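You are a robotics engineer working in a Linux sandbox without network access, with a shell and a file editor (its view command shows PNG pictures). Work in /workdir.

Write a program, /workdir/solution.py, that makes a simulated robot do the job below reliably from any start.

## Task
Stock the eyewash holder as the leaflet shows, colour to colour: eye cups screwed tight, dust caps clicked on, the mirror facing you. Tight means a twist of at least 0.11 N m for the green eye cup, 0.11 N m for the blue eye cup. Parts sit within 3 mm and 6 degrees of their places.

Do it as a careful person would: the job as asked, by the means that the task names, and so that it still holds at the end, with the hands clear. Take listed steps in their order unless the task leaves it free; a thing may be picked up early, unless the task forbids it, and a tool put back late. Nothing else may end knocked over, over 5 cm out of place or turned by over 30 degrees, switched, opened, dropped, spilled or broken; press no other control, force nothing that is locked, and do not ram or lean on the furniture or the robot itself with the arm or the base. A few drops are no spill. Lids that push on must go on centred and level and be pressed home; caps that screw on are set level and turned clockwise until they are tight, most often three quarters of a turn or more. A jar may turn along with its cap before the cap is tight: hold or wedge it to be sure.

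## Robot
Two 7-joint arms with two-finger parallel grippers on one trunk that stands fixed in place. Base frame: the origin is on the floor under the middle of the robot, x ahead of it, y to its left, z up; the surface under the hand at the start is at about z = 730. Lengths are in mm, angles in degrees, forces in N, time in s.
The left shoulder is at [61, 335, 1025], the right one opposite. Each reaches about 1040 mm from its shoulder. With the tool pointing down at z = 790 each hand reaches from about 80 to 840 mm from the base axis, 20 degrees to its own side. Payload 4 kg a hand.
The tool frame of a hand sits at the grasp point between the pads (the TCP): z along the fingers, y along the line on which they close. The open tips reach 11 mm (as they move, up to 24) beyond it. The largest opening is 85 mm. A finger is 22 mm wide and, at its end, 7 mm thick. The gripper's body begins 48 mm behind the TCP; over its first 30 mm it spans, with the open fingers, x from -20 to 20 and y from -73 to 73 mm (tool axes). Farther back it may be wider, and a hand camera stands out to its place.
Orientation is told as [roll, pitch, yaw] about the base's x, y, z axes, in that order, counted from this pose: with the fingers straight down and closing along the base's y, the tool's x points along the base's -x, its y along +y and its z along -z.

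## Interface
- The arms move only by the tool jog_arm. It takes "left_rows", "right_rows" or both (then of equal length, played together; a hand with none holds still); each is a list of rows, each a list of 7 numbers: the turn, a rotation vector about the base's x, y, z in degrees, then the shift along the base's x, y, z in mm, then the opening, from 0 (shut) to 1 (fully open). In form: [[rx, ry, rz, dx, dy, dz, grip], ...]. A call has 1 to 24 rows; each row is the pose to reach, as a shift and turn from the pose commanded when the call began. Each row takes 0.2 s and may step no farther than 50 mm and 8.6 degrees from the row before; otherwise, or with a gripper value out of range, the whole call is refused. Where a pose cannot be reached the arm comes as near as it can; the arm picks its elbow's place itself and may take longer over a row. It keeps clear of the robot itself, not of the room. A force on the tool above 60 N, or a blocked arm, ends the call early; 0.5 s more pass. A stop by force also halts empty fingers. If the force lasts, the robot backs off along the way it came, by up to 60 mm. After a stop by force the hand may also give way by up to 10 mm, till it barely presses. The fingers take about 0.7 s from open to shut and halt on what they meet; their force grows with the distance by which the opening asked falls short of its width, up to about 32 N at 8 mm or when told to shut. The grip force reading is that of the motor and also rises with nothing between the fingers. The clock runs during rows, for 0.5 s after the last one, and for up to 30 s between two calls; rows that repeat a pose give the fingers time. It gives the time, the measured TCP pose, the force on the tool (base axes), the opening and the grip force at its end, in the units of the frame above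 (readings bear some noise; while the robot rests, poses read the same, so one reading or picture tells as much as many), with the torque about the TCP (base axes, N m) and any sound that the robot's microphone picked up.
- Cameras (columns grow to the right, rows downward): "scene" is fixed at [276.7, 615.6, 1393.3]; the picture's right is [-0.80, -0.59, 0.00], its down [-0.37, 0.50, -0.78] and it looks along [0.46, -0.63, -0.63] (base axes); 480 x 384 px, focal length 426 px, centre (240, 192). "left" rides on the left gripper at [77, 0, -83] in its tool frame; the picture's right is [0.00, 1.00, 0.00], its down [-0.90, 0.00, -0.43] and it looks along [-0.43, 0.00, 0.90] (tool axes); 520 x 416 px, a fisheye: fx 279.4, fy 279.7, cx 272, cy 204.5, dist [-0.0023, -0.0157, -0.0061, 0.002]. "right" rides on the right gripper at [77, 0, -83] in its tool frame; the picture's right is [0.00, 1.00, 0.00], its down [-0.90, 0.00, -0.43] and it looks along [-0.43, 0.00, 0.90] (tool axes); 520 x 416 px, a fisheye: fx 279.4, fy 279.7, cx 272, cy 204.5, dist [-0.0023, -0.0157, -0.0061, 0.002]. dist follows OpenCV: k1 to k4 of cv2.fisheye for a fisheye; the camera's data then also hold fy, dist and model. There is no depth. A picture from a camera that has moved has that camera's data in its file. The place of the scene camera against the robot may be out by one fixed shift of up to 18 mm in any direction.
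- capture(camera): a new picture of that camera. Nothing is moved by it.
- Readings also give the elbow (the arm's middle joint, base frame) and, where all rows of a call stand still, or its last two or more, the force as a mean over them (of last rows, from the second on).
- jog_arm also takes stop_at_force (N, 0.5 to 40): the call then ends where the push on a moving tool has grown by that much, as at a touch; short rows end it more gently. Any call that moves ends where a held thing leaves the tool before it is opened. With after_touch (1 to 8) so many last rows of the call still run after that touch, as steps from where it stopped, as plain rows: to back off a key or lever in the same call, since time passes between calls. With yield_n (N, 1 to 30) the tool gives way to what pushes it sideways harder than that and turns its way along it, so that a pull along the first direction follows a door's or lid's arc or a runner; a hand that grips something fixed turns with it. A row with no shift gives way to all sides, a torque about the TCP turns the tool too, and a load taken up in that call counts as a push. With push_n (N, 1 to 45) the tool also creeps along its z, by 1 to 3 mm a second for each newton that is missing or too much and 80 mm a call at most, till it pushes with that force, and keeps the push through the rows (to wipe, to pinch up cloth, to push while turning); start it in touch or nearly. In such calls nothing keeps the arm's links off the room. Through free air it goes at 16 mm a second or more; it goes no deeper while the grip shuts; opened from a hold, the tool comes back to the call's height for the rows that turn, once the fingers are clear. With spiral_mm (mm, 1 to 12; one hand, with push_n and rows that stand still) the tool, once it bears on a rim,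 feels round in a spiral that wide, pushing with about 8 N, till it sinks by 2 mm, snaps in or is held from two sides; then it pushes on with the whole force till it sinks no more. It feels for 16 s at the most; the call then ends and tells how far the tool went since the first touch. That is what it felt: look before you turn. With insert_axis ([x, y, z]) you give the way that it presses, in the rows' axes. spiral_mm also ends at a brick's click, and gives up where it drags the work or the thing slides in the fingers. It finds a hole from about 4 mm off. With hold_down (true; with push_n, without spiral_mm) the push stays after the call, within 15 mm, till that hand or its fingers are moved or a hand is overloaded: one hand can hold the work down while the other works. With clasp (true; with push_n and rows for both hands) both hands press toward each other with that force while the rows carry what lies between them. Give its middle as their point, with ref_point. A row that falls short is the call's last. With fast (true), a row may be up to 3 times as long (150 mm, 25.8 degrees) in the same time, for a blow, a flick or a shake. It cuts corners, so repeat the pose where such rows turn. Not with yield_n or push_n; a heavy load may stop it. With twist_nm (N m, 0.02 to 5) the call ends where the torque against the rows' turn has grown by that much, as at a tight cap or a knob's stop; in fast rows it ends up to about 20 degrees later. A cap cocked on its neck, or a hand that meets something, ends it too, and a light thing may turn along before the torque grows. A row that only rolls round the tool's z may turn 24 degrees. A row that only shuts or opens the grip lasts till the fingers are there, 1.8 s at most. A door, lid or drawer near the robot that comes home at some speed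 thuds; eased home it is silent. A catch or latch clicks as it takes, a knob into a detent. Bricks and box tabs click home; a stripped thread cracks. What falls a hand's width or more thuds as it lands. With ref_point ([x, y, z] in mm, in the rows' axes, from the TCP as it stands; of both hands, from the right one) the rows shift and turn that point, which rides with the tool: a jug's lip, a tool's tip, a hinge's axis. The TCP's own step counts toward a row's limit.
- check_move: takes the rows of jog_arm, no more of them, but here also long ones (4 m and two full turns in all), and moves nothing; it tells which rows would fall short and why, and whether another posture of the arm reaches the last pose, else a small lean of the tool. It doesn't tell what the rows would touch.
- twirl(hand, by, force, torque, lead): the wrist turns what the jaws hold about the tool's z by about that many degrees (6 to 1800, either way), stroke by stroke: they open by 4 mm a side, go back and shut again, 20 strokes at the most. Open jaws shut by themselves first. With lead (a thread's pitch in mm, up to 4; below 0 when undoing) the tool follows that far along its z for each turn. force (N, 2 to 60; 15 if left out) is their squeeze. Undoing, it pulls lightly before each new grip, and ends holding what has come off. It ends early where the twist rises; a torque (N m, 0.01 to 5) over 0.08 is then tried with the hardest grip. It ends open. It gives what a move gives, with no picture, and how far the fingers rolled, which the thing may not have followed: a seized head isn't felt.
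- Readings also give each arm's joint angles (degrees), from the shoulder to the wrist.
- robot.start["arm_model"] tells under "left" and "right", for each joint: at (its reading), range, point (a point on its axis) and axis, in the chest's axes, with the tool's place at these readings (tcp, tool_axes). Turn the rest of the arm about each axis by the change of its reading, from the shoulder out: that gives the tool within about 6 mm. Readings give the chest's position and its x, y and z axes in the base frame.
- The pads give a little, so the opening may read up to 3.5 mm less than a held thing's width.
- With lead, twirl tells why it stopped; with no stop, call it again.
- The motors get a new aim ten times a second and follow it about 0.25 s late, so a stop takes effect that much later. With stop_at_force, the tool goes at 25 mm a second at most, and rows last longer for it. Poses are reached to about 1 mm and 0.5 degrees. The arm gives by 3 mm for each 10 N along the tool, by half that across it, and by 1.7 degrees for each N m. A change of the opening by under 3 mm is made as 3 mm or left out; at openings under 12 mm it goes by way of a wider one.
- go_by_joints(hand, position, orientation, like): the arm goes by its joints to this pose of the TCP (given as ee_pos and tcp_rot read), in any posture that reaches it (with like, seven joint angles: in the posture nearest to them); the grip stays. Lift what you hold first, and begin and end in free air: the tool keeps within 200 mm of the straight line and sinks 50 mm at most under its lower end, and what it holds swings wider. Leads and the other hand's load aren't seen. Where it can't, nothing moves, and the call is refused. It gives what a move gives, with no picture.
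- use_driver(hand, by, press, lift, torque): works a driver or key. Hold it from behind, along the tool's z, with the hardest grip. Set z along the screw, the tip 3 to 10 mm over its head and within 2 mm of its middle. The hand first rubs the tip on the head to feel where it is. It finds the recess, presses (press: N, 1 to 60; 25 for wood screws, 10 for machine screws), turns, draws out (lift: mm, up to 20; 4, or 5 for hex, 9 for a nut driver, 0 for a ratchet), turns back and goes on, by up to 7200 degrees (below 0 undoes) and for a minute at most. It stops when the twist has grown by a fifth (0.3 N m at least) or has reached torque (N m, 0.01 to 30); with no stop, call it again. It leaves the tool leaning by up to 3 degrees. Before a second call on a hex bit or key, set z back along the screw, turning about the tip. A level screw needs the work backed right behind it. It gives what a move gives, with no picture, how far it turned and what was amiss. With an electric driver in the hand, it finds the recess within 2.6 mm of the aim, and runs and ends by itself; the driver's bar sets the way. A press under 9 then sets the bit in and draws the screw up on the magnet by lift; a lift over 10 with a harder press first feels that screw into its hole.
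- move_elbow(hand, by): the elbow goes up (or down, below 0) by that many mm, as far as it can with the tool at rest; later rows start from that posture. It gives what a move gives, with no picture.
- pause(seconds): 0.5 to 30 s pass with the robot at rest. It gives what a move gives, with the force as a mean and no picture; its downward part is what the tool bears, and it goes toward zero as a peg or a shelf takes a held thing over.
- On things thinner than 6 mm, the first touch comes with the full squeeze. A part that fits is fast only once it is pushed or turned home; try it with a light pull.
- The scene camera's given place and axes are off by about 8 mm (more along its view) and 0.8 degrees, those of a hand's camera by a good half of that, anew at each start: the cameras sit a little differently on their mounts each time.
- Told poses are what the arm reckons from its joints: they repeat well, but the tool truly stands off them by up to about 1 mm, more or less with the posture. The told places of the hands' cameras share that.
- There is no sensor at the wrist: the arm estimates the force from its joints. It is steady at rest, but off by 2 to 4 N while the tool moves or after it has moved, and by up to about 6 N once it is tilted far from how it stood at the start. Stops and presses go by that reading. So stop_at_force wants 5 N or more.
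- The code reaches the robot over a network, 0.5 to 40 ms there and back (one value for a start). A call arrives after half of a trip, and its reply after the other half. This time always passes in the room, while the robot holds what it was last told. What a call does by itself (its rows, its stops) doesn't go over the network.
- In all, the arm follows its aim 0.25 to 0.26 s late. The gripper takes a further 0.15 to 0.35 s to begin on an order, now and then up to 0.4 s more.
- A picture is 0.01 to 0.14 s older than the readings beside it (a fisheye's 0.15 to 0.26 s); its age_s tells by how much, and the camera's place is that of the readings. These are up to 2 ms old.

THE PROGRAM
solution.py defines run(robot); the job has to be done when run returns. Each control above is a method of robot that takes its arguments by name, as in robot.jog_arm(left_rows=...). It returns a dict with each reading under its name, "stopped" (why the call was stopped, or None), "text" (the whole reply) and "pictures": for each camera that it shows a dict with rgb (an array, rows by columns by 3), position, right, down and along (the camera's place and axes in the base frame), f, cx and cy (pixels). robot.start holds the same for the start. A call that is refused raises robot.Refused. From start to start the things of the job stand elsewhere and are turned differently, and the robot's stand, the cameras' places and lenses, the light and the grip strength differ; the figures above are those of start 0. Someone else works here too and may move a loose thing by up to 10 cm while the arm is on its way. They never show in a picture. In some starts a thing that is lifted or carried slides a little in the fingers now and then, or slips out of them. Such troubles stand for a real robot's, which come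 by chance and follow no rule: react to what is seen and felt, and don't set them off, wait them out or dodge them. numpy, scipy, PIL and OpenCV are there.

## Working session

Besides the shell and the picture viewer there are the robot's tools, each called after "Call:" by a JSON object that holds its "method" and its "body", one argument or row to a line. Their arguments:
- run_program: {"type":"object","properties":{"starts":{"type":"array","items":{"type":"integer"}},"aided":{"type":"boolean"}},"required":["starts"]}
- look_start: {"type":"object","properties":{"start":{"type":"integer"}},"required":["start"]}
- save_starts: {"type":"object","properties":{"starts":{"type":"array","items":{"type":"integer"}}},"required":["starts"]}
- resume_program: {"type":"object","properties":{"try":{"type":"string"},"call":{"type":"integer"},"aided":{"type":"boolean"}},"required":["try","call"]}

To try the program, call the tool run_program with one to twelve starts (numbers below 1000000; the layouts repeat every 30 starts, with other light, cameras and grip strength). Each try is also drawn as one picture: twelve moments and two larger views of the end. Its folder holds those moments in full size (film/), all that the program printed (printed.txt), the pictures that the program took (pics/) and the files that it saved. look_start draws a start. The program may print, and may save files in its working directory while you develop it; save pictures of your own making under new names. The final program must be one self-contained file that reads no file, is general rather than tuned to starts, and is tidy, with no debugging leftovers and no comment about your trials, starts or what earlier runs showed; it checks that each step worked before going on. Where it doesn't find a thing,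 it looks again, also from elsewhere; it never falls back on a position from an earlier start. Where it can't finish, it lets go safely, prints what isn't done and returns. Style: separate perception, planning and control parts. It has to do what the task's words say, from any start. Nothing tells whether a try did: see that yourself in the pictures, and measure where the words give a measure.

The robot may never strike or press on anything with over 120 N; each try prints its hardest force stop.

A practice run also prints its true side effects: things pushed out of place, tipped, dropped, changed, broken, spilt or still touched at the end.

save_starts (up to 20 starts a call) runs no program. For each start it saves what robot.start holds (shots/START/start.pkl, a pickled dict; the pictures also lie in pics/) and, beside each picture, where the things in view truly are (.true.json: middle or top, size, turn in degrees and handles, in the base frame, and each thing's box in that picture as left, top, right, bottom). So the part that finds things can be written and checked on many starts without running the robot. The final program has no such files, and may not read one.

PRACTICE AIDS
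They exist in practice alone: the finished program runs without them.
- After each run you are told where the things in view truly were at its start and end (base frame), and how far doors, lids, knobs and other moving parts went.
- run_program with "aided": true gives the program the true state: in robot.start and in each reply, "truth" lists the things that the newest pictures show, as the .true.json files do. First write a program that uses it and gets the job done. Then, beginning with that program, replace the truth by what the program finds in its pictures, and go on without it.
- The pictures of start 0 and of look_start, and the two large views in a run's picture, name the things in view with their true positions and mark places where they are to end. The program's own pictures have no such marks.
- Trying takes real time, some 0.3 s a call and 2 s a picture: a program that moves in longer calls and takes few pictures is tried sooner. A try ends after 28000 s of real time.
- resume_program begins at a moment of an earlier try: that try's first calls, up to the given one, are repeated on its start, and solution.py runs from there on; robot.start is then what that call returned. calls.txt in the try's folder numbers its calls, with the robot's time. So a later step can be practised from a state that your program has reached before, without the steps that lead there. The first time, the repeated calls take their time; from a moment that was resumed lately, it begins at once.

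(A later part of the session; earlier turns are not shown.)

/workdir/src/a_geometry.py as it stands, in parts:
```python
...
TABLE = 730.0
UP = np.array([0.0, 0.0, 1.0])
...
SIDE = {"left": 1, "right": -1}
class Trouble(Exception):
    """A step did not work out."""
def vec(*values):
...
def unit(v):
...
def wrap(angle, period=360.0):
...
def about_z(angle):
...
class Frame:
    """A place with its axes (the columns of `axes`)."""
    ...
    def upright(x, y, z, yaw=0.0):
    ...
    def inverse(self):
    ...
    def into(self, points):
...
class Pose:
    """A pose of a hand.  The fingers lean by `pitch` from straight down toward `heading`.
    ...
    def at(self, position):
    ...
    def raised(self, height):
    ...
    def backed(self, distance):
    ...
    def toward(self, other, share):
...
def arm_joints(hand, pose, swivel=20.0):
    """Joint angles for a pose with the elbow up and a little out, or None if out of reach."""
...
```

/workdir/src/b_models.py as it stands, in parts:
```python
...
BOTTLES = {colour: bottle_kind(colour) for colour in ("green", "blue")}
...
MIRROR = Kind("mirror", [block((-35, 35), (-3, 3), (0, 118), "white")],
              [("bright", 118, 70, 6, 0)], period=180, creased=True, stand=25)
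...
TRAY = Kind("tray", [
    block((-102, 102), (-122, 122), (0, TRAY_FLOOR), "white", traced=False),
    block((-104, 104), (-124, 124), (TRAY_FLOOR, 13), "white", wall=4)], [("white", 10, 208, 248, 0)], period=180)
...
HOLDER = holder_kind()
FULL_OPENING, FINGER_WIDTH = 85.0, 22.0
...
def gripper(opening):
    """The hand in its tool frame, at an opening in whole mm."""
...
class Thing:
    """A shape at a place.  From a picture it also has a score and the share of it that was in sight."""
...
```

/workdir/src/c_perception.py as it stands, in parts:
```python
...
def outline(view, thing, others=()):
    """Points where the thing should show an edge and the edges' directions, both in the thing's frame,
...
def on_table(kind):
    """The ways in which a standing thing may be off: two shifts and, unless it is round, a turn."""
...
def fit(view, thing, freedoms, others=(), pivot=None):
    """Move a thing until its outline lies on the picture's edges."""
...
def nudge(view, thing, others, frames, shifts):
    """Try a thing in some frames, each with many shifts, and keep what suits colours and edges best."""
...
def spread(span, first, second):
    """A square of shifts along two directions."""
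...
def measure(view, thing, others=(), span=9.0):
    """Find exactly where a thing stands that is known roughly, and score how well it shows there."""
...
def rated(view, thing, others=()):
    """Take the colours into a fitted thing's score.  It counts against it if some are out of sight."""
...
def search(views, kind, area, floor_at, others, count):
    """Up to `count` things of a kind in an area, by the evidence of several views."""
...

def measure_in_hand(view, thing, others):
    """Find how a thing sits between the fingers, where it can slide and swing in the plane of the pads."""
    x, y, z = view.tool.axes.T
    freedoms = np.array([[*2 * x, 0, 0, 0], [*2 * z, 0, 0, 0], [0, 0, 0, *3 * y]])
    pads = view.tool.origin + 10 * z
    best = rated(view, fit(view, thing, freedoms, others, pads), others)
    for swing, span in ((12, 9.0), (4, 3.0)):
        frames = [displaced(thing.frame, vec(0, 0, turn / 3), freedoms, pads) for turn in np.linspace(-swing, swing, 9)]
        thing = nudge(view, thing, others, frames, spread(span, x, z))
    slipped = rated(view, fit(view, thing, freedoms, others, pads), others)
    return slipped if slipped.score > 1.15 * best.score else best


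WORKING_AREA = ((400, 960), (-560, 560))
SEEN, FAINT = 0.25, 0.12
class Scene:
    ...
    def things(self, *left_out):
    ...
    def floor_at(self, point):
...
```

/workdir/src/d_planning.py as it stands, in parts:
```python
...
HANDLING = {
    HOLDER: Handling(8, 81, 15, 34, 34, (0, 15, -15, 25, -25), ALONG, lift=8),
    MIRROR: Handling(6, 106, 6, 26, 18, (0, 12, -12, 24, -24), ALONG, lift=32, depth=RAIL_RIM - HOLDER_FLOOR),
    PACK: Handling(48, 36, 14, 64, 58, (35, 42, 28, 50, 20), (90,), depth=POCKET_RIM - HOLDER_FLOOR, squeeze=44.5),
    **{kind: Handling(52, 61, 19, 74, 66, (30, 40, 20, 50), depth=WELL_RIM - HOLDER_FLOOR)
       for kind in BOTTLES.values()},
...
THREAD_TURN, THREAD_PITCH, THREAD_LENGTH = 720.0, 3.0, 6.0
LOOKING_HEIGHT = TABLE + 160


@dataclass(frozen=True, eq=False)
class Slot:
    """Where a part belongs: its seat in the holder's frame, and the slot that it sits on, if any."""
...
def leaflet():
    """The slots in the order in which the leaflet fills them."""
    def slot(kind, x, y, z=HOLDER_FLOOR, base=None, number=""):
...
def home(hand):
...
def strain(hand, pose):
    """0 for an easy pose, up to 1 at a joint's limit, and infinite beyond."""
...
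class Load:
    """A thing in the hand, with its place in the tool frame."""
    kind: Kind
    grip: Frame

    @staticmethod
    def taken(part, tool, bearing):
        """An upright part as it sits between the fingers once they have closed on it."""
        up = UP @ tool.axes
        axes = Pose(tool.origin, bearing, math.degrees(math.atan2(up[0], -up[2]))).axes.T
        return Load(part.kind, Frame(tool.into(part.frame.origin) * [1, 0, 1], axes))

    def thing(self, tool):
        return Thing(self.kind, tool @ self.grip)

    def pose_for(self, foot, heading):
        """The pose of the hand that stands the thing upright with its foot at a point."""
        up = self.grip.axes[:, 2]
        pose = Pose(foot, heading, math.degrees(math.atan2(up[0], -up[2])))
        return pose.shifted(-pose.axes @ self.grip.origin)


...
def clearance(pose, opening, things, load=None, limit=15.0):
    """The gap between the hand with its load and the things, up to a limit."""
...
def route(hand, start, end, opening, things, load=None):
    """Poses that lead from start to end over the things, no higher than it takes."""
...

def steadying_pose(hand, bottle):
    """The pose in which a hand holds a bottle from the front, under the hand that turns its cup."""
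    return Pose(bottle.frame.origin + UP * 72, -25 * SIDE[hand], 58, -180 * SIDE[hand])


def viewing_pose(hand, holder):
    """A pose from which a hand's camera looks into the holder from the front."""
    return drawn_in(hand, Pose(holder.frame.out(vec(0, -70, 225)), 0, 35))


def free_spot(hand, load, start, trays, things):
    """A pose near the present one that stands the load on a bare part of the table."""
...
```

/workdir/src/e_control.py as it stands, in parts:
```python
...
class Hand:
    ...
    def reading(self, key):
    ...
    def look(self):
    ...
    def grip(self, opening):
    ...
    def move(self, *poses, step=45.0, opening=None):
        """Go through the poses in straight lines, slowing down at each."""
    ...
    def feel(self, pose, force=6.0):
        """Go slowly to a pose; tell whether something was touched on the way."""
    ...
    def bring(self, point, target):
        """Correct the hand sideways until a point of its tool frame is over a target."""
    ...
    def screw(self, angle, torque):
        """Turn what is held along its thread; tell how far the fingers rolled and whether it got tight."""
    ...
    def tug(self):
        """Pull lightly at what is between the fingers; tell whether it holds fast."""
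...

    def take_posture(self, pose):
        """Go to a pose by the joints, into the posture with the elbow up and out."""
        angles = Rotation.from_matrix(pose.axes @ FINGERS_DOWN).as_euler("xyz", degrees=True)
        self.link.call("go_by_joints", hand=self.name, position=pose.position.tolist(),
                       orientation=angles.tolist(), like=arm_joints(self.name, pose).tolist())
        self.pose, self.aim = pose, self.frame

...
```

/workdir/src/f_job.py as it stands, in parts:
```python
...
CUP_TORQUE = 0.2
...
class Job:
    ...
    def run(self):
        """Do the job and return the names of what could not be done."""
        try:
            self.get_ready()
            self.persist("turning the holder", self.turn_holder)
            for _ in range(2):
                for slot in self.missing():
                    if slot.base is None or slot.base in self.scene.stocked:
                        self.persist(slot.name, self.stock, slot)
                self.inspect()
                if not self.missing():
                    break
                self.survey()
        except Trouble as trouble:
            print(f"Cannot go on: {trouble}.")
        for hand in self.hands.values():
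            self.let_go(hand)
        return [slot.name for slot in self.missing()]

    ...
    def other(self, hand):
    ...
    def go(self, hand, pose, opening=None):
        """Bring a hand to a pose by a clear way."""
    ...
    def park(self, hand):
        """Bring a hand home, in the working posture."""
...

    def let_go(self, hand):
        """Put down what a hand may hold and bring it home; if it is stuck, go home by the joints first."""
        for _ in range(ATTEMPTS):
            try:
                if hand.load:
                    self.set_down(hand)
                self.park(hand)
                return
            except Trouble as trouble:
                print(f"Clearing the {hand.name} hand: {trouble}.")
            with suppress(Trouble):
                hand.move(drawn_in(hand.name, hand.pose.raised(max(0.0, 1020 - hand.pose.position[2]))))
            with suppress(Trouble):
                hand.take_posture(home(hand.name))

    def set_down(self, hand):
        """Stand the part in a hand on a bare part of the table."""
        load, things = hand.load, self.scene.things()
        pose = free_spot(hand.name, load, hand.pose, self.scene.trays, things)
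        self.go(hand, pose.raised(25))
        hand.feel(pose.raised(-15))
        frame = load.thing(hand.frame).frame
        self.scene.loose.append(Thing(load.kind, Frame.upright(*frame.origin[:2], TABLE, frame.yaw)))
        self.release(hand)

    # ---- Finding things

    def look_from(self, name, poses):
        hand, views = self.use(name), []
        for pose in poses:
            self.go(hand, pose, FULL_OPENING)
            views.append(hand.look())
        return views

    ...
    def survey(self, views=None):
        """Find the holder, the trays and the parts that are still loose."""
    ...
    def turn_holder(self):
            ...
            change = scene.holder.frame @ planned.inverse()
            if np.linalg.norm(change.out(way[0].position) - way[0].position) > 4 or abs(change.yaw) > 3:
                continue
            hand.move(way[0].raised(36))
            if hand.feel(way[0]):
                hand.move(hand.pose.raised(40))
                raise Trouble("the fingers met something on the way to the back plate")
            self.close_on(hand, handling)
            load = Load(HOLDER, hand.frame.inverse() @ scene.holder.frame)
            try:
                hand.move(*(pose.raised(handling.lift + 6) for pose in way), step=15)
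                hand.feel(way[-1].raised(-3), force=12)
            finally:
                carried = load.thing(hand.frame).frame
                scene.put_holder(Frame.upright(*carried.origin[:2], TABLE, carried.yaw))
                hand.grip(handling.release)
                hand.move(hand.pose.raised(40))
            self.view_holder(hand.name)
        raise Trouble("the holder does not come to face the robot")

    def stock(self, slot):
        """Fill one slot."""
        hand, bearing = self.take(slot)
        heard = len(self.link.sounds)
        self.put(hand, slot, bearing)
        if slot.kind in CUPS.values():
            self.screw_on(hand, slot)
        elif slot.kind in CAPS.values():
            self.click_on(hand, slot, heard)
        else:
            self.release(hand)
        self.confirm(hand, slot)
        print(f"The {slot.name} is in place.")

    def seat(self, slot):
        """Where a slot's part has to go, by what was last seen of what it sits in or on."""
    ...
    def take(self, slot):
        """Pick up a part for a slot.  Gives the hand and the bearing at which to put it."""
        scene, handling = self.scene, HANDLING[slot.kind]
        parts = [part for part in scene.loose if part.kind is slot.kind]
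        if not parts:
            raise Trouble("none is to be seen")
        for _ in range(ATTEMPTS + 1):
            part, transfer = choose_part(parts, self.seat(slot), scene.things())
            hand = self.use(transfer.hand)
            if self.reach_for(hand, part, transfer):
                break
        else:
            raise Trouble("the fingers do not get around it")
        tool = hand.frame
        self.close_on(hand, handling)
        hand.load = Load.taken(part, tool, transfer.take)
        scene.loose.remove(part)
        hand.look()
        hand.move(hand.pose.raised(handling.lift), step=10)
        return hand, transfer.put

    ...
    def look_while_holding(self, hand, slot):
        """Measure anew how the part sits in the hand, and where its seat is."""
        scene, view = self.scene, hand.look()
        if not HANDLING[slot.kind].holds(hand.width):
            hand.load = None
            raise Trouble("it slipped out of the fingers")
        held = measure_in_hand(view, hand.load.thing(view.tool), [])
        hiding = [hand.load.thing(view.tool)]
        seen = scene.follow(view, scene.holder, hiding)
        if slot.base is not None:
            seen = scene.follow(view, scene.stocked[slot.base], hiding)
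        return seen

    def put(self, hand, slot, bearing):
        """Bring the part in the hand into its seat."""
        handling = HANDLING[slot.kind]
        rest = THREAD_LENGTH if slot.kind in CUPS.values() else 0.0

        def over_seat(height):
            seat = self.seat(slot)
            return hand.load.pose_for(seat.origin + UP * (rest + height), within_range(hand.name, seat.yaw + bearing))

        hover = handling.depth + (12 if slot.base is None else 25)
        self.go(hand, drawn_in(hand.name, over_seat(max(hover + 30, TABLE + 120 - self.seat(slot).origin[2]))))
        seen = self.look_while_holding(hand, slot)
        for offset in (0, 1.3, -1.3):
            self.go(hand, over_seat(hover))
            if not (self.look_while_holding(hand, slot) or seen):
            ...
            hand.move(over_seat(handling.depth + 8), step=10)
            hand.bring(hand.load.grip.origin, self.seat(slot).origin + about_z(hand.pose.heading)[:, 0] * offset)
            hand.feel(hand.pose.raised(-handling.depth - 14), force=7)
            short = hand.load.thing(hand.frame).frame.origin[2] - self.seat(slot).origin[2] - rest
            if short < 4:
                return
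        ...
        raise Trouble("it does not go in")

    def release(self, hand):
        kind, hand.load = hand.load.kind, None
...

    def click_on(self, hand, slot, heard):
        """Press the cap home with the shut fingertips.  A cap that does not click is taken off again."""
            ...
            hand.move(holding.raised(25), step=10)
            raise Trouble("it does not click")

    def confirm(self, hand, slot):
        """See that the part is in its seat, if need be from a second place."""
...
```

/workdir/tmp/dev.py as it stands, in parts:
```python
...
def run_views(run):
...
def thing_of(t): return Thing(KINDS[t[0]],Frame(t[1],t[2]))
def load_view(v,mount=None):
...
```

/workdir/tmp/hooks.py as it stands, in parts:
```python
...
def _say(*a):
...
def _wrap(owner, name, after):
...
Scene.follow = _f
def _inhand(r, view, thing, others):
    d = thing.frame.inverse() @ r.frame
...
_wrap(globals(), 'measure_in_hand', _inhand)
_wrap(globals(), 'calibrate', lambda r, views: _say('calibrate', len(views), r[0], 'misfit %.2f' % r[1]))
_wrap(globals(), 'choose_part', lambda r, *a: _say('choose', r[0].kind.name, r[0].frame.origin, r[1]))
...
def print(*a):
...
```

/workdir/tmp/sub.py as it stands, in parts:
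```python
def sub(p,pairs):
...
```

```bash
cd /workdir; cat > tmp/puts2.py <<'E'
import re,glob,sys,numpy as np
for d in sorted(sum((glob.glob(f'/workdir/runs/{a}*') for a in sys.argv[1:]),[])):
    name=None;T=[];held=False;prev=''
    for l in open(d+'/log.txt'):
        m=re.search(r'choose (.*?) \[',l)
        if m: name=m[1];T=[];held=False
        if 'inhand' in l: held=True
        if 'TRUE' in l: off=re.search(r'\[([^\[]*)\] dz',l)[1]
        if 'feel' in l and held and 'bring miss' in prev:
            a=[np.array(x.split(),float) for x in re.search(r'target \[(.*?)\] at \[(.*?)\]',l).groups()]
            T.append('z%.1f xy(%.1f %.1f) miss(%s)'%(a[1][2]-a[0][2]-6,*a[1][:2],re.sub(r'\s+',' ',re.search(r'miss \[(.*?)\]',prev)[1])))
        if 'PRINT' in l and name:
            if len(T)>1: print(d[-7:],name,re.sub(r'\s+',' ',off),' | '.join(T))
            name=None
        prev=l
E
python tmp/puts2.py 025 026 | cut -c1-200
```

```text
_start4 green bottle  0.7 -1. 0.7 z36.5 xy(598.9 96.4) miss(-0.3 0.1) | z35.3 xy(598.5 95.8) miss(0.1 0.2) | z0.3 xy(597.6 96.8) miss( 0.2 -0. )
start13 mirror -8.4 0.7 -0.9 z62.2 xy(602.0 -86.8) miss(-0.3 0.2) | z62.2 xy(602.9 -88.8) miss( 0.2 -0.1) | z62.3 xy(601.2 -85.9) miss(-0.1 -0.8)
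start14 green eye cup -0.4 -0.5 -0.4 z5.5 xy(600.2 82.5) miss(-0.5 -0.6) | z5.8 xy(600.7 82.5) miss( 0.3 -0.1) | z4.0 xy(598.4 83.3) miss( 0.3 -0. )
start14 yellow pod 0.4 0.4 0.  z18.7 xy(552.2 -29.6) miss(-0.4 -0.3) | z19.1 xy(552.9 -30.1) miss( 0.1 -0.1) | z0.0 xy(551.0 -29.8) miss(-0.2 -0.5)
start15 blue bottle -2.5 0.1 5.  z6.2 xy(597.0 -87.4) miss(-0. 0.2) | z6.4 xy(597.9 -87.3) miss(-0.2 -0.3) | z6.1 xy(596.7 -86.7) miss(0.1 0.3)
start15 green eye cup -0.6 0.8 0.3 z5.5 xy(597.9 135.9) miss(0. 0.4) | z6.3 xy(599.0 135.2) miss( 0.5 -0.4) | z0.4 xy(596.8 136.6) miss(0.7 0.5)
start15 eye pad pack -2.4 -0.6 3.6 z29.4 xy(532.2 -87.8) miss(-0.1 -0.2) | z28.4 xy(533.4 -87.9) miss(-0.1 -0.2) | z26.6 xy(531.2 -88.5) miss(-0.1 0.6)
start18 blue bottle -0.7 -0.1 0.5 z36.5 xy(597.2 -94.5) miss(0. 0.4) | z37.6 xy(598.9 -94.2) miss(-0.1 0.2) | z0.4 xy(595.9 -95.2) miss(-0.5 -0.5)
start18 mirror 0.9 0.5 0.4 z61.8 xy(628.4 16.1) miss(-0.4 0.4) | z61.9 xy(627.6 15.1) miss( 0.1 -0.6) | z-0.1 xy(627.5 18.3) miss( 0.1 -0.2)
start18 yellow pod -0.4 -0.6 0.1 z18.5 xy(571.5 70.1) miss(-0.1 -0.1) | z20.3 xy(572.8 70.7) miss(-0.1 -0.3) | z0.1 xy(571.0 70.0) miss(-0.5 0.5)
start18 pink pod -0.3 -0.2 -0.8 z19.2 xy(530.0 35.9) miss(-0.3 -0.9) | z19.6 xy(531.5 35.7) miss(-0.1 0.1) | z0.0 xy(529.8 36.1) miss(-0.8 0. )
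start18 eye pad pack -0.1 -0.5 -0.4 z23.2 xy(533.6 129.8) miss(0.2 0.1) | z24.1 xy(535.3 130.3) miss(-0.2 -0.1) | z-0.2 xy(532.6 129.7) miss(0.7 0.2)
_start4 yellow pod -0.5 -0. -1.  z18.6 xy(574.4 -54.8) miss(-0.5 0.3) | z20.0 xy(576.5 -54.6) miss(-1.1 -0.3) | z18.0 xy(573.8 -53.9) miss( 0. -0.)
_start4 pink pod  0.4 -0.6 0.2 z18.9 xy(532.1 -23.2) miss(-0.1 0.8) | z18.6 xy(533.2 -22.8) miss(-0.4 -0.7) | z-0.1 xy(532.0 -22.6) miss(-0.2 -0.7)
_start8 blue dust cap  0.7 -0.7 125.1 z7.5 xy(597.7 -97.2) miss(-0.4 -1. ) | z5.9 xy(598.9 -97.0) miss(-0.3 0.2) | z2.7 xy(597.2 -97.9) miss(-0.7 0.9)
_start8 yellow pod  0.1 -0.1 0.2 z18.6 xy(572.7 65.3) miss(-0.2 -0.6) | z18.7 xy(573.4 65.7) miss(-0.1 0. ) | z-0.2 xy(572.2 64.3) miss(0. 0.4)
```

```bash
cd /workdir; cat > tmp/t_bias.py <<'E'
exec(open('/workdir/tmp/dev.py').read())
import collections
slots=leaflet(); D=collections.defaultdict(list); O=collections.defaultdict(list)
for d in sorted(sum((glob.glob(f'/workdir/runs/{a}*') for a in sys.argv[1:]),[])):
    V=pickle.load(open(d+'/views.pkl','rb')); L=open(d+'/log.txt').read().split('\n'); held=False; first=True
    for n,l in enumerate(L):
        if 'choose' in l: held=False; first=True
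        if 'inhand' in l: held=True
        if 'bring miss' in l and held and first:
            first=False
            i=int(re.search(r' v(\d+)\]',l).group(1)); v=V[i]
            if not v['truth'] or i+1>=len(V): continue
            ld=thing_of(v['load']); t=min(v['truth'],key=lambda t:np.linalg.norm(vec(*t['centre'])-ld.middle))
            th=[t for t in v['truth'] if 'holder' in t['name']]
            if np.linalg.norm(vec(*t['centre'])-ld.middle)>2.5 or not th: continue
            fl=[x for x in L[n-4:n] if 'follow holder' in x]
            if not fl: continue
            hb=np.array(re.search(r'sight \S+ \[(.*?)\]',fl[-1])[1].split(),float)
            R=v['tool'][1]; hd=unit((R[:,0]+R[:,2])*[1,1,0]); sd=np.cross(UP,hd)
            el=vec(*t['centre'])-ld.middle; eh=vec(*th[0]['centre'])-hb-[1,0,0]
            D[ld.kind.name.split()[-1]].append([el@hd,eh[:2]@hd[:2],el@sd,eh[:2]@sd[:2]])
    T=V[-1]['truth'] or []
    th=[t for t in T if 'holder' in t['name']]
    if th:
        H=Frame.upright(*th[0]['centre'][:2],730,th[0]['yaw'])
        for t in T:
            p=H.into(t['centre'])
            if abs(p[0])<150 and abs(p[1])<60 and t is not th[0]: O[t['name']].append(p[1])
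for k,v in D.items():
    v=np.array(v);print(k,len(v),'load,holder along; load,holder side',v.mean(0),'err along %.2f+-%.2f side %.2f+-%.2f'%((v[:,0]-v[:,1]).mean(),(v[:,0]-v[:,1]).std(),(v[:,2]-v[:,3]).mean(),(v[:,2]-v[:,3]).std()))
for k,v in O.items(): print(k,len(v),np.mean(v).round(2))
E
python tmp/t_bias.py 021 025 026
```

```text
bottle 35 load,holder along; load,holder side [ 0.31 -0.14  0.1   0.18] err along 0.45+-0.54 side -0.07+-0.52
cup 18 load,holder along; load,holder side [-0.48  0.1   0.14  0.09] err along -0.58+-0.45 side 0.05+-0.62
cap 15 load,holder along; load,holder side [-0.68  0.01  0.06  0.09] err along -0.69+-0.85 side -0.02+-0.46
mirror 15 load,holder along; load,holder side [-0.25 -0.26  0.3  -0.34] err along 0.00+-1.16 side 0.65+-0.62
pod 111 load,holder along; load,holder side [-0.29  0.06  0.12  0.06] err along -0.34+-0.62 side 0.05+-0.47
pack 20 load,holder along; load,holder side [ 0.05 -0.32  0.05  0.06] err along 0.37+-0.65 side -0.01+-0.57
green eyewash bottle 15 15.87
pink pod 47 -46.22
blue eyewash bottle 17 16.72
yellow pod 63 -6.16
mirror 16 43.88
green eye cup 15 15.87
green dust cap 15 15.87
eye pad pack 20 -45.91
```

```bash
cd /workdir; cat > tmp/puts3.py <<'E'
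import re,glob,sys,numpy as np,collections
np.set_printoptions(suppress=True,precision=2)
D=collections.defaultdict(list)
for d in sorted(sum((glob.glob(f'/workdir/runs/{a}*') for a in sys.argv[1:]),[])):
    name=None;held=False;prev='';k=0
    for l in open(d+'/log.txt'):
        m=re.search(r'choose (.*?) \[',l)
        if m: name=m[1];held=False;k=0
        if 'inhand' in l: held=True
        if 'feel' in l and held and 'bring miss' in prev and 'pod' in name:
            t,a=[np.array(x.split(),float) for x in re.search(r'target \[(.*?)\] at \[(.*?)\]',l).groups()]
            miss,cm=[np.array(x.split(),float) for x in re.search(r'miss \[(.*?)\] cmd-meas \[(.*?)\]',prev).groups()]
            aim=(t-cm)[:2]+miss
            D[k,a[2]-t[2]-6>5].append([*miss,*cm[:2],*(a[:2]-aim)]); k+=1
        prev=l
for k,v in sorted(D.items()): print(k,len(v),'miss, cmd-meas, at-aim',np.mean(v,0),np.std(v,0))
print(np.array(D[0,True]))
E
python tmp/puts3.py 021 025 026
```

```text
(0, np.False_) 103 miss, cmd-meas, at-aim [-0.01 -0.06  0.09 -0.05  0.27  0.02] [0.39 0.35 0.52 0.45 0.33 0.31]
(0, np.True_) 8 miss, cmd-meas, at-aim [-0.3  -0.1   0.24 -0.03  0.27 -0.14] [0.29 0.5  0.23 0.55 0.27 0.3 ]
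(1, np.False_) 1 miss, cmd-meas, at-aim [0.3 0.  0.6 0.2 0.  0.1] [0. 0. 0. 0. 0. 0.]
(1, np.True_) 7 miss, cmd-meas, at-aim [-0.13 -0.2   0.03 -0.31  0.01  0.17] [0.53 0.24 0.58 0.47 0.48 0.24]
(2, np.False_) 6 miss, cmd-meas, at-aim [-0.28 -0.03  0.   -0.18  0.73  0.12] [0.29 0.44 0.54 0.56 0.32 0.25]
(2, np.True_) 1 miss, cmd-meas, at-aim [ 0.   0.  -0.2  0.4  0.1 -0.7] [0. 0. 0. 0. 0. 0.]
[[ 0.1 -0.2 -0.   0.5  0.5  0. ]
 [-0.9  0.2 -0.1 -0.8  0.8 -0.2]
 [-0.4 -0.3  0.6  0.3  0.2 -0.1]
 [-0.1 -0.1  0.4 -0.1 -0.1  0. ]
 [-0.3 -0.9  0.3 -0.8  0.4 -0.1]
 [-0.5  0.3  0.   0.6  0.3 -0.4]
 [-0.1  0.8  0.3 -0.4  0.  -0.7]
 [-0.2 -0.6  0.4  0.5  0.1  0.4]]
```

```bash
cd /workdir; python - <<'E'
import sys; sys.path.insert(0,'tmp')
from sub import sub
sub('d_planning.py',[
(('def steadying_pose(hand','def viewing_pose'),'''def steadying_poses(hand, bottle):
    """The poses by which a hand comes to hold a bottle from the front, under the hand that turns its cup.

    The first one swings the fingers outward, so that the wrist stays bent while they come up.
    """
    side = SIDE[hand]
    hold = Pose(bottle.frame.origin + UP * 72, -25 * side, 58, -180 * side)
    near = hold.backed(75)
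    return Pose(near.position + vec(0, 50 * side, 80), 35 * side, 50, -90 * side), near, hold


'''),
('''    """A thing in the hand, with its place in the tool frame."""
    kind: Kind
    grip: Frame
''','''    """A thing in the hand, with its place in the tool frame and the pose in which it was taken."""
    kind: Kind
    grip: Frame
    source: Pose
'''),
(("    def taken(part","    def thing(self"),'''    def taken(part, pose, tool, bearing):
        """An upright part as it sits between the fingers once they have closed on it."""
        up = UP @ tool.axes
        axes = Pose(tool.origin, bearing, math.degrees(math.atan2(up[0], -up[2]))).axes.T
        return Load(part.kind, Frame(tool.into(part.frame.origin) * [1, 0, 1], axes), pose.at(tool.origin))

'''),
("LOOKING_HEIGHT = TABLE + 160\n","""LOOKING_HEIGHT = TABLE + 160

# Where to aim in turn, along and across the hand's heading; the arm sags forward a little as it comes down.
AIMS = [vec(-0.5, 0, 0), vec(-1.7, 0, 0), vec(0.7, 0, 0), vec(-0.5, 1.2, 0), vec(-0.5, -1.2, 0)]
"""),
])
sub('e_control.py',[
("    def take_posture(self",'''    def come_free(self):
        """Rise with care.  Whatever holds the hand back is let go."""
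        if not self.load and self.width > 2 and self.reading("grip_force") > 3:
            self.grip(min(FULL_OPENING, self.width + 9))
        if self.feel(self.pose.raised(45), force=12) and self.load:
            self.load = None
            self.come_free()

    def take_posture(self''')])
sub('f_job.py',[
("""        for hand in self.hands.values():
            self.let_go(hand)
        return [slot""","""        self.clear_hands()
        return [slot"""),
("""                for hand in self.hands.values():
                    self.let_go(hand)
                self.survey()""","""                self.clear_hands()
                self.survey()"""),
("""    def let_go(self, hand):""",'''    def clear_hands(self):
        for hand in sorted(self.hands.values(), key=lambda hand: hand.load is not None):
            self.let_go(hand)

    def let_go(self, hand):'''),
("""            try:
                if hand.load:
                    self.set_down(hand)""","""            try:
                if hand.pose.position[2] < TABLE + 220:
                    hand.come_free()
                if hand.load:
                    self.set_down(hand)"""),
(("    def set_down(self","    # ---- Finding"),'''    def set_down(self, hand):
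        """Stand the part in a hand on a bare part of the table; the mirror goes back into its stand."""
        scene, load = self.scene, hand.load
        pose = load.source
        if load.kind is not MIRROR:
            pose = free_spot(hand.name, load, hand.pose, scene.trays, scene.things())
        self.go(hand, pose.raised(HANDLING[load.kind].lift + 5))
        hand.bring(np.zeros(3), pose.position)
        hand.feel(pose.raised(-15))
        frame = load.thing(hand.frame).frame
        scene.loose.append(Thing(load.kind, Frame.upright(*frame.origin[:2], scene.floor_at(frame.origin), frame.yaw)))
        self.release(hand, load.kind)

'''),
("""            load = Load(HOLDER, hand.frame.inverse() @ scene.holder.frame)
""","""            grip = hand.frame.inverse() @ scene.holder.frame
"""),
("carried = load.thing(hand.frame).frame","carried = hand.frame @ grip"),
('''        """Fill one slot."""
''','''        """Fill one slot."""
        if slot in self.scene.stocked:
            return
'''),
("""        else:
            self.release(hand)
        self.confirm""","""        else:
            self.leave(hand, slot)
        self.confirm"""),
("Load.taken(part, tool, transfer.take)","Load.taken(part, hand.pose, tool, transfer.take)"),
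("""        hand.look()
        hand.move(hand.pose.raised(handling.lift)""","""        hand.move(hand.pose.raised(handling.lift)"""),
('''"""Measure anew how the part sits in the hand, and where its seat is."""''','''"""Make sure that the part is still held, and measure anew where its seat is."""'''),
("""        held = measure_in_hand(view, hand.load.thing(view.tool), [])
""",""),
("for offset in (0, 1.3, -1.3):","for aim in AIMS:"),
("about_z(hand.pose.heading)[:, 0] * offset","about_z(hand.pose.heading) @ aim"),
("if short < 4:","if short < max(4, handling.depth / 2):"),
(("    def release(self","    def click_on"),'''    def release(self, hand, kind):
        hand.load = None
        hand.grip(HANDLING[kind].release)
        hand.move(hand.pose.raised(kind.height - HANDLING[kind].tips + 25), step=15)

    def leave(self, hand, slot):
        """Let go of a part that is in its seat."""
        self.scene.stocked[slot] = Thing(slot.kind, self.seat(slot))
        self.release(hand, slot.kind)

    def screw_on(self, hand, slot):
        """Tighten the cup that rests on its bottle, while the other hand holds the bottle."""
        helper = self.other(hand)
        swing, near, hold = steadying_poses(helper.name, self.scene.stocked[slot.base])
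        self.go(helper, swing, 70)
        self.go(helper, near)
        try:
            helper.move(hold, step=15)
            helper.grip(0)
            self.tighten(hand, slot)
        finally:
            helper.grip(70)
            helper.move(near, step=15)
            helper.move(swing)
        self.park(helper)

    def tighten(self, hand, slot):
        """A cup that stops early, turns on and on or comes off at a light pull is taken off again."""
        load, hand.load, heading = hand.load, None, hand.pose.heading
        rolled, tight = hand.screw(1.6 * THREAD_TURN, CUP_TORQUE)
        if tight and rolled > 0.8 * THREAD_TURN and hand.tug():
            self.leave(hand, slot)
        else:
            hand.screw(-rolled - 90, 2 * CUP_TORQUE)
            hand.grip(0)
            if hand.feel(hand.pose.raised(25)):
                raise Trouble("it neither screws tight nor comes off")
            hand.load = load
        hand.move(replace(hand.pose, heading=heading))
        if hand.load:
            raise Trouble("it does not screw tight")

'''),
("""        self.release(hand)
        above =""","""        self.release(hand, slot.kind)
        above ="""),
("""            raise Trouble("it does not click")
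""","""            raise Trouble("it does not click")
        self.scene.stocked[slot] = Thing(slot.kind, self.seat(slot))
"""),
("""        scene, view = self.scene, hand.look()
        thing = scene.stocked[slot] = Thing(slot.kind, self.seat(slot))
""","""        scene, view, thing = self.scene, hand.look(), self.scene.stocked[slot]
"""),
])
sub('c_perception.py',[(("def measure_in_hand(","WORKING_AREA = "),"")])
sub('/workdir/tmp/hooks.py',[(("def _inhand(","_wrap(globals(), 'calibrate'"),"_wrap(Job, 'look_while_holding', lambda r, *a: _say('  inhand', r))\n")])
E
cat > tmp/t_steady.py <<'E'
exec(open('/workdir/tmp/dev.py').read())
slots=leaflet()
for hx,hy,yaw in ((580,0,-90),(580,-130,-90),(580,100,-90),(640,40,-90),(560,-50,-85),(600,0,-100)):
  H=Thing(HOLDER,Frame.upright(hx,hy,TABLE,yaw)); B=[Thing(s.kind,H.frame@s.seat) for s in slots[:2]]
  for b,cs,w,h in ((B[0],slots[2],'left','right'),(B[1],slots[3],'right','left'),(B[0],slots[2],'right','left'),(B[1],slots[3],'left','right')):
    out=[]
    for hd in (0,-20,-45,30):
      p=HANDLING[cs.kind].pose((H.frame@cs.seat).origin+UP*6,hd*SIDE[w],0)
      T=[H,*B,Thing(gripper(35),p.frame)]
      sw,near,hold=steadying_poses(h,b)
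      try: r=[len(route(h,a,c,70,T)) for a,c in ((home(h),sw),(sw,near),(sw,home(h)))]
      except Trouble: r='X'
      out.append((r,round(min(clearance(sw.toward(near,s),70,T,limit=40) for s in np.linspace(0,1,6)))))
    print(hx,hy,b.kind.name[:5],w,'strain %.1f %.1f %.1f'%tuple(strain(h,q) for q in (sw,near,hold)),out)
E
python tmp/t_steady.py
```

```text
580 0 green left strain 0.0 0.0 0.0 [('X', 1), ('X', -2), ('X', -6), ('X', -1)]
580 0 blue  right strain 0.0 0.0 0.0 [('X', 1), ('X', -2), ('X', -6), ('X', -1)]
580 0 green right strain 0.0 inf inf [('X', 1), ('X', -2), ('X', -6), ('X', -1)]
580 0 blue  left strain 0.0 inf inf [('X', 1), ('X', -2), ('X', -6), ('X', -1)]
580 -130 green left strain 0.0 0.4 0.6 [('X', 1), ('X', -2), ('X', -6), ('X', -1)]
580 -130 blue  right strain 0.1 0.0 0.0 [('X', 1), ('X', -2), ('X', -6), ('X', -1)]
580 -130 green right strain 0.0 0.2 0.3 [('X', 1), ('X', -2), ('X', -6), ('X', -1)]
580 -130 blue  left strain 0.0 inf 0.6 [('X', 1), ('X', -2), ('X', -6), ('X', -1)]
580 100 green left strain 0.0 0.0 0.0 [('X', 1), ('X', -2), ('X', -6), ('X', -1)]
580 100 blue  right strain 0.0 0.2 0.4 [('X', 1), ('X', -2), ('X', -6), ('X', -1)]
580 100 green right strain 0.0 inf 0.9 [('X', 1), ('X', -2), ('X', -6), ('X', -1)]
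580 100 blue  left strain 0.0 0.4 0.5 [('X', 1), ('X', -2), ('X', -6), ('X', -1)]
640 40 green left strain 0.0 0.0 0.0 [('X', 1), ('X', -2), ('X', -6), ('X', -1)]
640 40 blue  right strain 0.0 0.0 0.0 [('X', 1), ('X', -2), ('X', -6), ('X', -1)]
640 40 green right strain 0.0 inf inf [('X', 1), ('X', -2), ('X', -6), ('X', -1)]
640 40 blue  left strain 0.0 inf inf [('X', 1), ('X', -2), ('X', -6), ('X', -1)]
560 -50 green left strain 0.0 0.0 0.0 [('X', 1), ('X', -2), ('X', -6), ('X', -1)]
560 -50 blue  right strain 0.0 0.0 0.0 [('X', 1), ('X', -2), ('X', -6), ('X', -1)]
560 -50 green right strain 0.0 inf 0.8 [('X', 1), ('X', -2), ('X', -6), ('X', -1)]
560 -50 blue  left strain 0.0 inf inf [('X', 1), ('X', -2), ('X', -6), ('X', -1)]
600 0 green left strain 0.0 0.0 0.0 [('X', 1), ('X', -2), ('X', -6), ('X', -1)]
600 0 blue  right strain 0.0 0.0 0.0 [('X', 1), ('X', -2), ('X', -6), ('X', -1)]
600 0 green right strain 0.0 inf inf [('X', 1), ('X', -2), ('X', -6), ('X', -1)]
600 0 blue  left strain 0.0 inf inf [('X', 1), ('X', -2), ('X', -6), ('X', -1)]
```

```bash
cd /workdir; grep -h -A8 "choose mirror" runs/026_start13/log.txt | grep -v "pod\|pack" | head -8 | cut -c1-150;  grep -h -A8 "choose mirror" runs/021_start1/log.txt | grep -v "pod\|pack" | head -8 | cut -c1-150; cat tmp/show.py
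```

```text
[324 t=564 v60] choose mirror [661.1 243.3 734. ] Transfer(hand='left', pitch=12, take=0, put=0, cost=11.020003505215735)
[328 t=570 v61]   follow mirror True score 0.54 sight 1.00 [670.7 241.4 734. ] d [ 9.7 -1.9] yaw -95.8
[328 t=570 v61] choose mirror [670.7 241.4 734. ] Transfer(hand='left', pitch=12, take=0, put=0, cost=11.025408547357031)
[331 t=573 v62]   follow mirror True score 0.56 sight 1.00 [669.6 233.7 734. ] d [-1.1 -7.7] yaw -94.7
[333 t=576 v62]   feel left False target [669.9 237.5 866.2] at [670.5 237.4 865.8] F [0.9, -0.4, 2.0]
[339 t=580 v63]   bring miss [0.3 0.7] cmd-meas [-0.4  0.   0.1]
[340 t=582 v63]   grip left 0.0 -> 6.4
[342 t=583 v64]   TRUE mirror off(tool) [-8.7  2.5 -1.9] dz -0.0 tilt 3 w 6.4
[295 t=516 v46] choose mirror [659.4 392.1 734. ] Transfer(hand='left', pitch=0, take=0, put=0, cost=10.608179316462243)
[299 t=522 v47]   follow mirror True score 0.59 sight 1.00 [659.7 403.1 734. ] d [ 0.3 11. ] yaw -88.6
[299 t=522 v47] choose mirror [659.7 403.1 734. ] Transfer(hand='left', pitch=0, take=0, put=0, cost=10.609013068714159)
[302 t=525 v48]   follow mirror True score 0.69 sight 1.00 [659.1 403.1 734. ] d [-0.5  0. ] yaw -88.2
[304 t=528 v48]   feel left False target [659.1 403.1 864.4] at [659.2 403.  863.9] F [0.5, -1.4, 1.5]
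[310 t=533 v49]   bring miss [-0.2  0. ] cmd-meas [0.  0.2 0.1]
[311 t=534 v49]   grip left 0 -> 5.9
[313 t=535 v50]   TRUE mirror off(tool) [ 0.6 -1.3 -0.1] dz 0.1 tilt 1 w 5.9
import sys; sys.path.insert(0,'/workdir/tmp')
from dev import *
# show.py RUN scale box|- idx...   (box: x,y,w,h)
V=run_views(sys.argv[1]); sc=float(sys.argv[2]); box=(0,0,520,416) if sys.argv[3]=='-' else tuple(map(float,sys.argv[3].split(',')))
ims=[]
for a in sys.argv[4:]:
    view,things,load=load_view(V[int(a.rstrip('r'))])
    T=[t for t in things if t.kind is not TRAY]+([load] if load else [])
    im=draw(view,T,T,sc=sc,box=box) if not a.endswith('r') else draw(view,[Thing(PACK,Frame.upright(0,0,-5000))],sc=sc,box=box)
    cv2.putText(im,a,(5,20),0,0.6,(255,255,0),2); ims.append(im)
cols=max(1,int(1600//ims[0].shape[1])); ims+=[ims[0]*0]*(-len(ims)%cols if len(ims)>cols else 0)
Image.fromarray(np.clip(np.vstack([np.hstack(ims[i:i+cols]) for i in range(0,len(ims),cols)]),0,255).astype(np.uint8)).save('/workdir/tmp/a.png')
```

```bash
cd /workdir; python tmp/show.py 026_start13 1.6 130,40,290,330 61 62 63 >/dev/null; cat > tmp/t_st2.py <<'E'
exec(open('/workdir/tmp/dev.py').read())
slots=leaflet()
H=Thing(HOLDER,Frame.upright(580,0,TABLE,-90)); B=[Thing(s.kind,H.frame@s.seat) for s in slots[:2]]
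b,cs,w,h=B[0],slots[2],'left','right'
p=HANDLING[cs.kind].pose((H.frame@cs.seat).origin+UP*6,-20,0); G=Thing(gripper(35),p.frame)
sw,near,hold=steadying_poses(h,b)
for name,T in (('holder',[H]),('bottles',B),('hand',[G])):
    print(name,[round(clearance(sw.toward(near,s),70,T,limit=60)) for s in np.linspace(0,1,6)],[round(clearance(near.toward(hold,s),70,T,limit=60)) for s in np.linspace(0,1,6)],[round(clearance(home(h).toward(sw,s),70,T,limit=60)) for s in np.linspace(0,1,6)])
print(sw,near,hold,p)
E
python tmp/t_st2.py
```

```text
holder [60, 60, 60, 60, 57, 46] [46, 36, 25, 23, 16, 5] [60, 60, 60, 60, 60, 60]
bottles [60, 59, 37, 22, 23, 22] [22, 14, 6, 6, 6, 6] [60, 60, 60, 60, 60, 60]
hand [-2, 2, -1, 6, 25, 31] [31, 29, 29, 21, 12, 12] [60, 60, 60, 60, 20, -2]
Pose(position=array([539.36,  35.12, 929.74]), heading=-35, pitch=50, spin=90) Pose(position=array([539.36,  85.12, 849.74]), heading=25, pitch=58, spin=180) Pose(position=array([597., 112., 810.]), heading=25, pitch=58, spin=180) Pose(position=array([597.  , 112.  , 900.21]), heading=-20, pitch=0, spin=0.0)
```

View /workdir/tmp/a.png

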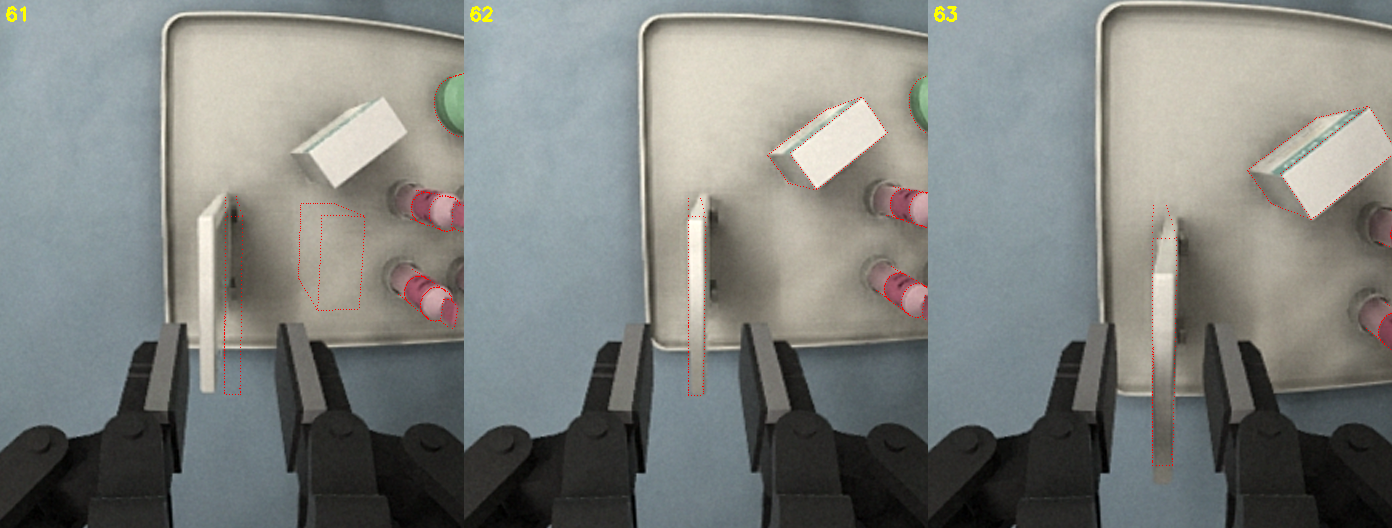

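```bash
cd /workdir; cat > tmp/t_mir.py <<'E'
exec(open('/workdir/tmp/dev.py').read())
rng=np.random.default_rng(0)
cases=[]
for d in sorted(glob.glob('/workdir/runs/02[156]*')):
    V=run_views(d.split('/')[-1]); L=open(d+'/log.txt').read().split('\n'); on=False; idx=set()
    for l in L:
        if 'choose' in l: on='mirror' in l
        if 'grip' in l or 'PRINT' in l: on=False
        if on and ('follow mirror' in l or 'bring' in l): idx.add(int(re.search(r' v(\d+)\]',l)[1]))
    for i in sorted(idx):
        t=[t for t in V[i]['truth'] or [] if t['name']=='mirror']
        if t and t[0]['tilt']<8: cases.append((d[-7:],i,load_view(V[i]),t[0]))
def own(view,thing,others,span,twice):
    for k in range(twice+1):
        turns=(-3,0,3) if k==0 else (0,)
        frames=[Frame(thing.frame.origin,about_z(t)@thing.frame.axes) for t in turns]
        thing=nudge(view,thing,others,frames,spread(span,*thing.frame.axes.T[:2]))
        thing=fit(view,thing,on_table(thing.kind),others)
    return rated(view,thing,others)
for name,stand,f in (('old',25,lambda *a:measure(*a)),('own',25,lambda *a:own(*a,0)),('own2',25,lambda *a:own(*a,1)),('top own',108,lambda *a:own(*a,0)),('top own2',108,lambda *a:own(*a,1))):
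    MIRROR.stand=stand; E=[];S=[]; rng=np.random.default_rng(0)
    for run,i,(view,things,_),t in cases:
        others=[x for x in things if x.kind not in (TRAY,MIRROR)]
        for k in range(3):
            T=Frame.upright(*t['centre'][:2],734,t['yaw'])
            m=f(view,Thing(MIRROR,Frame.upright(*(T.origin+[*rng.uniform(-4,4,2),0]),t['yaw']+rng.uniform(-2,2))),others,9.0)
            E.append([*T.into(m.frame.origin)[:2],wrap(m.frame.yaw-t['yaw'],180)]);S.append(m.score)
    E=np.array(E);print(name,len(E),'along rms %.2f >2: %d max %.1f'%(E[:,0].std(),(abs(E[:,0])>2).sum(),abs(E[:,0]).max()),'yaw rms %.2f'%E[:,2].std(),'score min %.2f med %.2f'%(min(S),np.median(S)))
E
cat > tmp/t_ready.py <<'E'
exec(open('/workdir/tmp/dev.py').read())
slots=leaflet()
def worst(path):
    m=1e9;m4=0
    for a,b in zip(path,path[1:]):
        for s in np.linspace(0,1,7):
            for sw in (0,35):
                j=arm_joints('right',a.toward(b,s),sw)
                if j is None: return -1,0
                m=min(m,j[5]); m4=max(m4,j[3])
    return m,m4
Bs=[Thing(BOTTLES['green'],Frame.upright(x,y,738)) for x,y in ((598,-20),(598,112),(640,150),(600,200))]
R=[]
for dx,dy,dz,h,p,sp in itertools.product((0,-30),(-150,-100,-50),(20,50,80),(-35,-20),(35,50),(90,130)):
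    w=[]
    for b in Bs:
        k=steadying_poses('right',b)[1]; v=Pose(k.position+[dx,dy,dz],h,p,sp)
        w.append(worst([home('right'),v,k]))
    if min(x[0] for x in w)<29 or max(x[1] for x in w)>138: continue
    b=Bs[1];k=steadying_poses('right',b)[1]; v=Pose(k.position+[dx,dy,dz],h,p,sp)
    H=Thing(HOLDER,Frame.upright(581,0,TABLE,-90)); T=[H,*[Thing(s.kind,H.frame@s.seat) for s in slots[:4] if s is not slots[2]]]
    T+=[Thing(gripper(35),Pose(vec(598,112,z),hd).frame) for hd,z in ((-20,900),(-20,945),(-50,900),(20,900))]
    c=min(clearance(a.toward(bb,s),70,T,limit=30) for a,bb,ss in ((v,k,np.linspace(0,.8,5)),(home('right'),v,(.7,.85))) for s in ss)
    R.append((min(x[0] for x in w),max(x[1] for x in w),c,dx,dy,dz,h,p,sp))
for r in sorted(R,key=lambda r:-min(r[2],22)-r[0]/2)[:10]: print(np.round(r))
E
export OMP_NUM_THREADS=1; python tmp/t_mir.py > tmp/o1.txt & python tmp/t_ready.py; wait; cat tmp/o1.txt
```

```text
[  35.  135.   21.  -30. -150.   80.  -35.   35.  130.]
[  33.  135.   21.  -30. -150.   80.  -35.   50.  130.]
[  35.  135.   20.  -30. -150.   50.  -35.   35.  130.]
[  30.  135.   21.  -30. -150.   50.  -35.   50.  130.]
[  33.  135.   20.  -30. -150.   80.  -35.   50.   90.]
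[  35.  135.   18.  -30. -150.   50.  -35.   35.   90.]
[  30.  135.   20.  -30. -150.   50.  -35.   50.   90.]
[  32.  135.   19.  -30. -150.   20.  -35.   35.   90.]
[  35.  135.   17.  -30. -150.   80.  -35.   35.   90.]
[  32.  135.   18.  -30. -150.   20.  -35.   35.  130.]
old 111 along rms 3.46 >2: 39 max 14.0 yaw rms 0.95 score min 0.35 med 0.57
own 111 along rms 1.97 >2: 23 max 10.0 yaw rms 0.93 score min 0.34 med 0.57
own2 111 along rms 1.38 >2: 10 max 12.0 yaw rms 0.93 score min 0.37 med 0.57
top own 111 along rms 3.46 >2: 32 max 12.7 yaw rms 0.79 score min 0.35 med 0.60
top own2 111 along rms 5.89 >2: 38 max 19.9 yaw rms 0.77 score min 0.35 med 0.61
```

```bash
cd /workdir; python - <<'E'
s=open('tmp/t_mir.py').read()
i=s.index("for name,stand,f in")
s=s[:i]+'''
src=open('/workdir/src/c_perception.py').read()
o=src[src.index('def outline('):src.index('def edge_normals')]
o=o.replace("    marks = np.arange","    if kind is MIRROR: spans = np.where(np.linalg.norm(ends-starts,axis=1)<8, spans*BOOST, spans)\\n    marks = np.arange")
exec(o)
for name,stand,BOOST,f in (('own b6',25,6,lambda *a:own(*a,0)),('own2 b6',25,6,lambda *a:own(*a,1)),('own2 b12',25,12,lambda *a:own(*a,1)),('top own2 b6',108,6,lambda *a:own(*a,1)),('mid own2 b8',80,8,lambda *a:own(*a,1))):
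'''+s[s.index("    MIRROR.stand=stand"):]+'''
    bad=np.where(abs(E[:,0])>2)[0]; print('   ',[(cases[b//3][0],cases[b//3][1],round(float(E[b,0]),1)) for b in bad][:10])
'''
open('tmp/t_mir.py','w').write(s)
E
export OMP_NUM_THREADS=1; python tmp/t_mir.py
```

```text
own b6 111 along rms 0.70 >2: 7 max 2.3 yaw rms 0.81 score min 0.35 med 0.53
    [('_start2', 55, 2.3), ('_start4', 44, 2.1), ('_start4', 44, 2.1), ('_start4', 45, 2.0), ('_start4', 47, 2.1), ('_start4', 44, 2.0), ('_start4', 44, 2.0)]
own2 b6 111 along rms 0.58 >2: 3 max 2.1 yaw rms 0.83 score min 0.38 med 0.54
    [('_start4', 44, 2.1), ('_start4', 44, 2.0), ('_start4', 44, 2.0)]
own2 b12 111 along rms 0.54 >2: 1 max 2.1 yaw rms 0.73 score min 0.38 med 0.52
    [('_start4', 44, 2.1)]
top own2 b6 111 along rms 0.63 >2: 3 max 2.0 yaw rms 0.62 score min 0.39 med 0.57
    [('_start4', 44, 2.0), ('_start4', 44, 2.0), ('_start4', 44, 2.0)]
mid own2 b8 111 along rms 0.62 >2: 3 max 2.1 yaw rms 0.64 score min 0.41 med 0.56
    [('_start4', 44, 2.1), ('_start4', 44, 2.0), ('_start4', 44, 2.0)]
```

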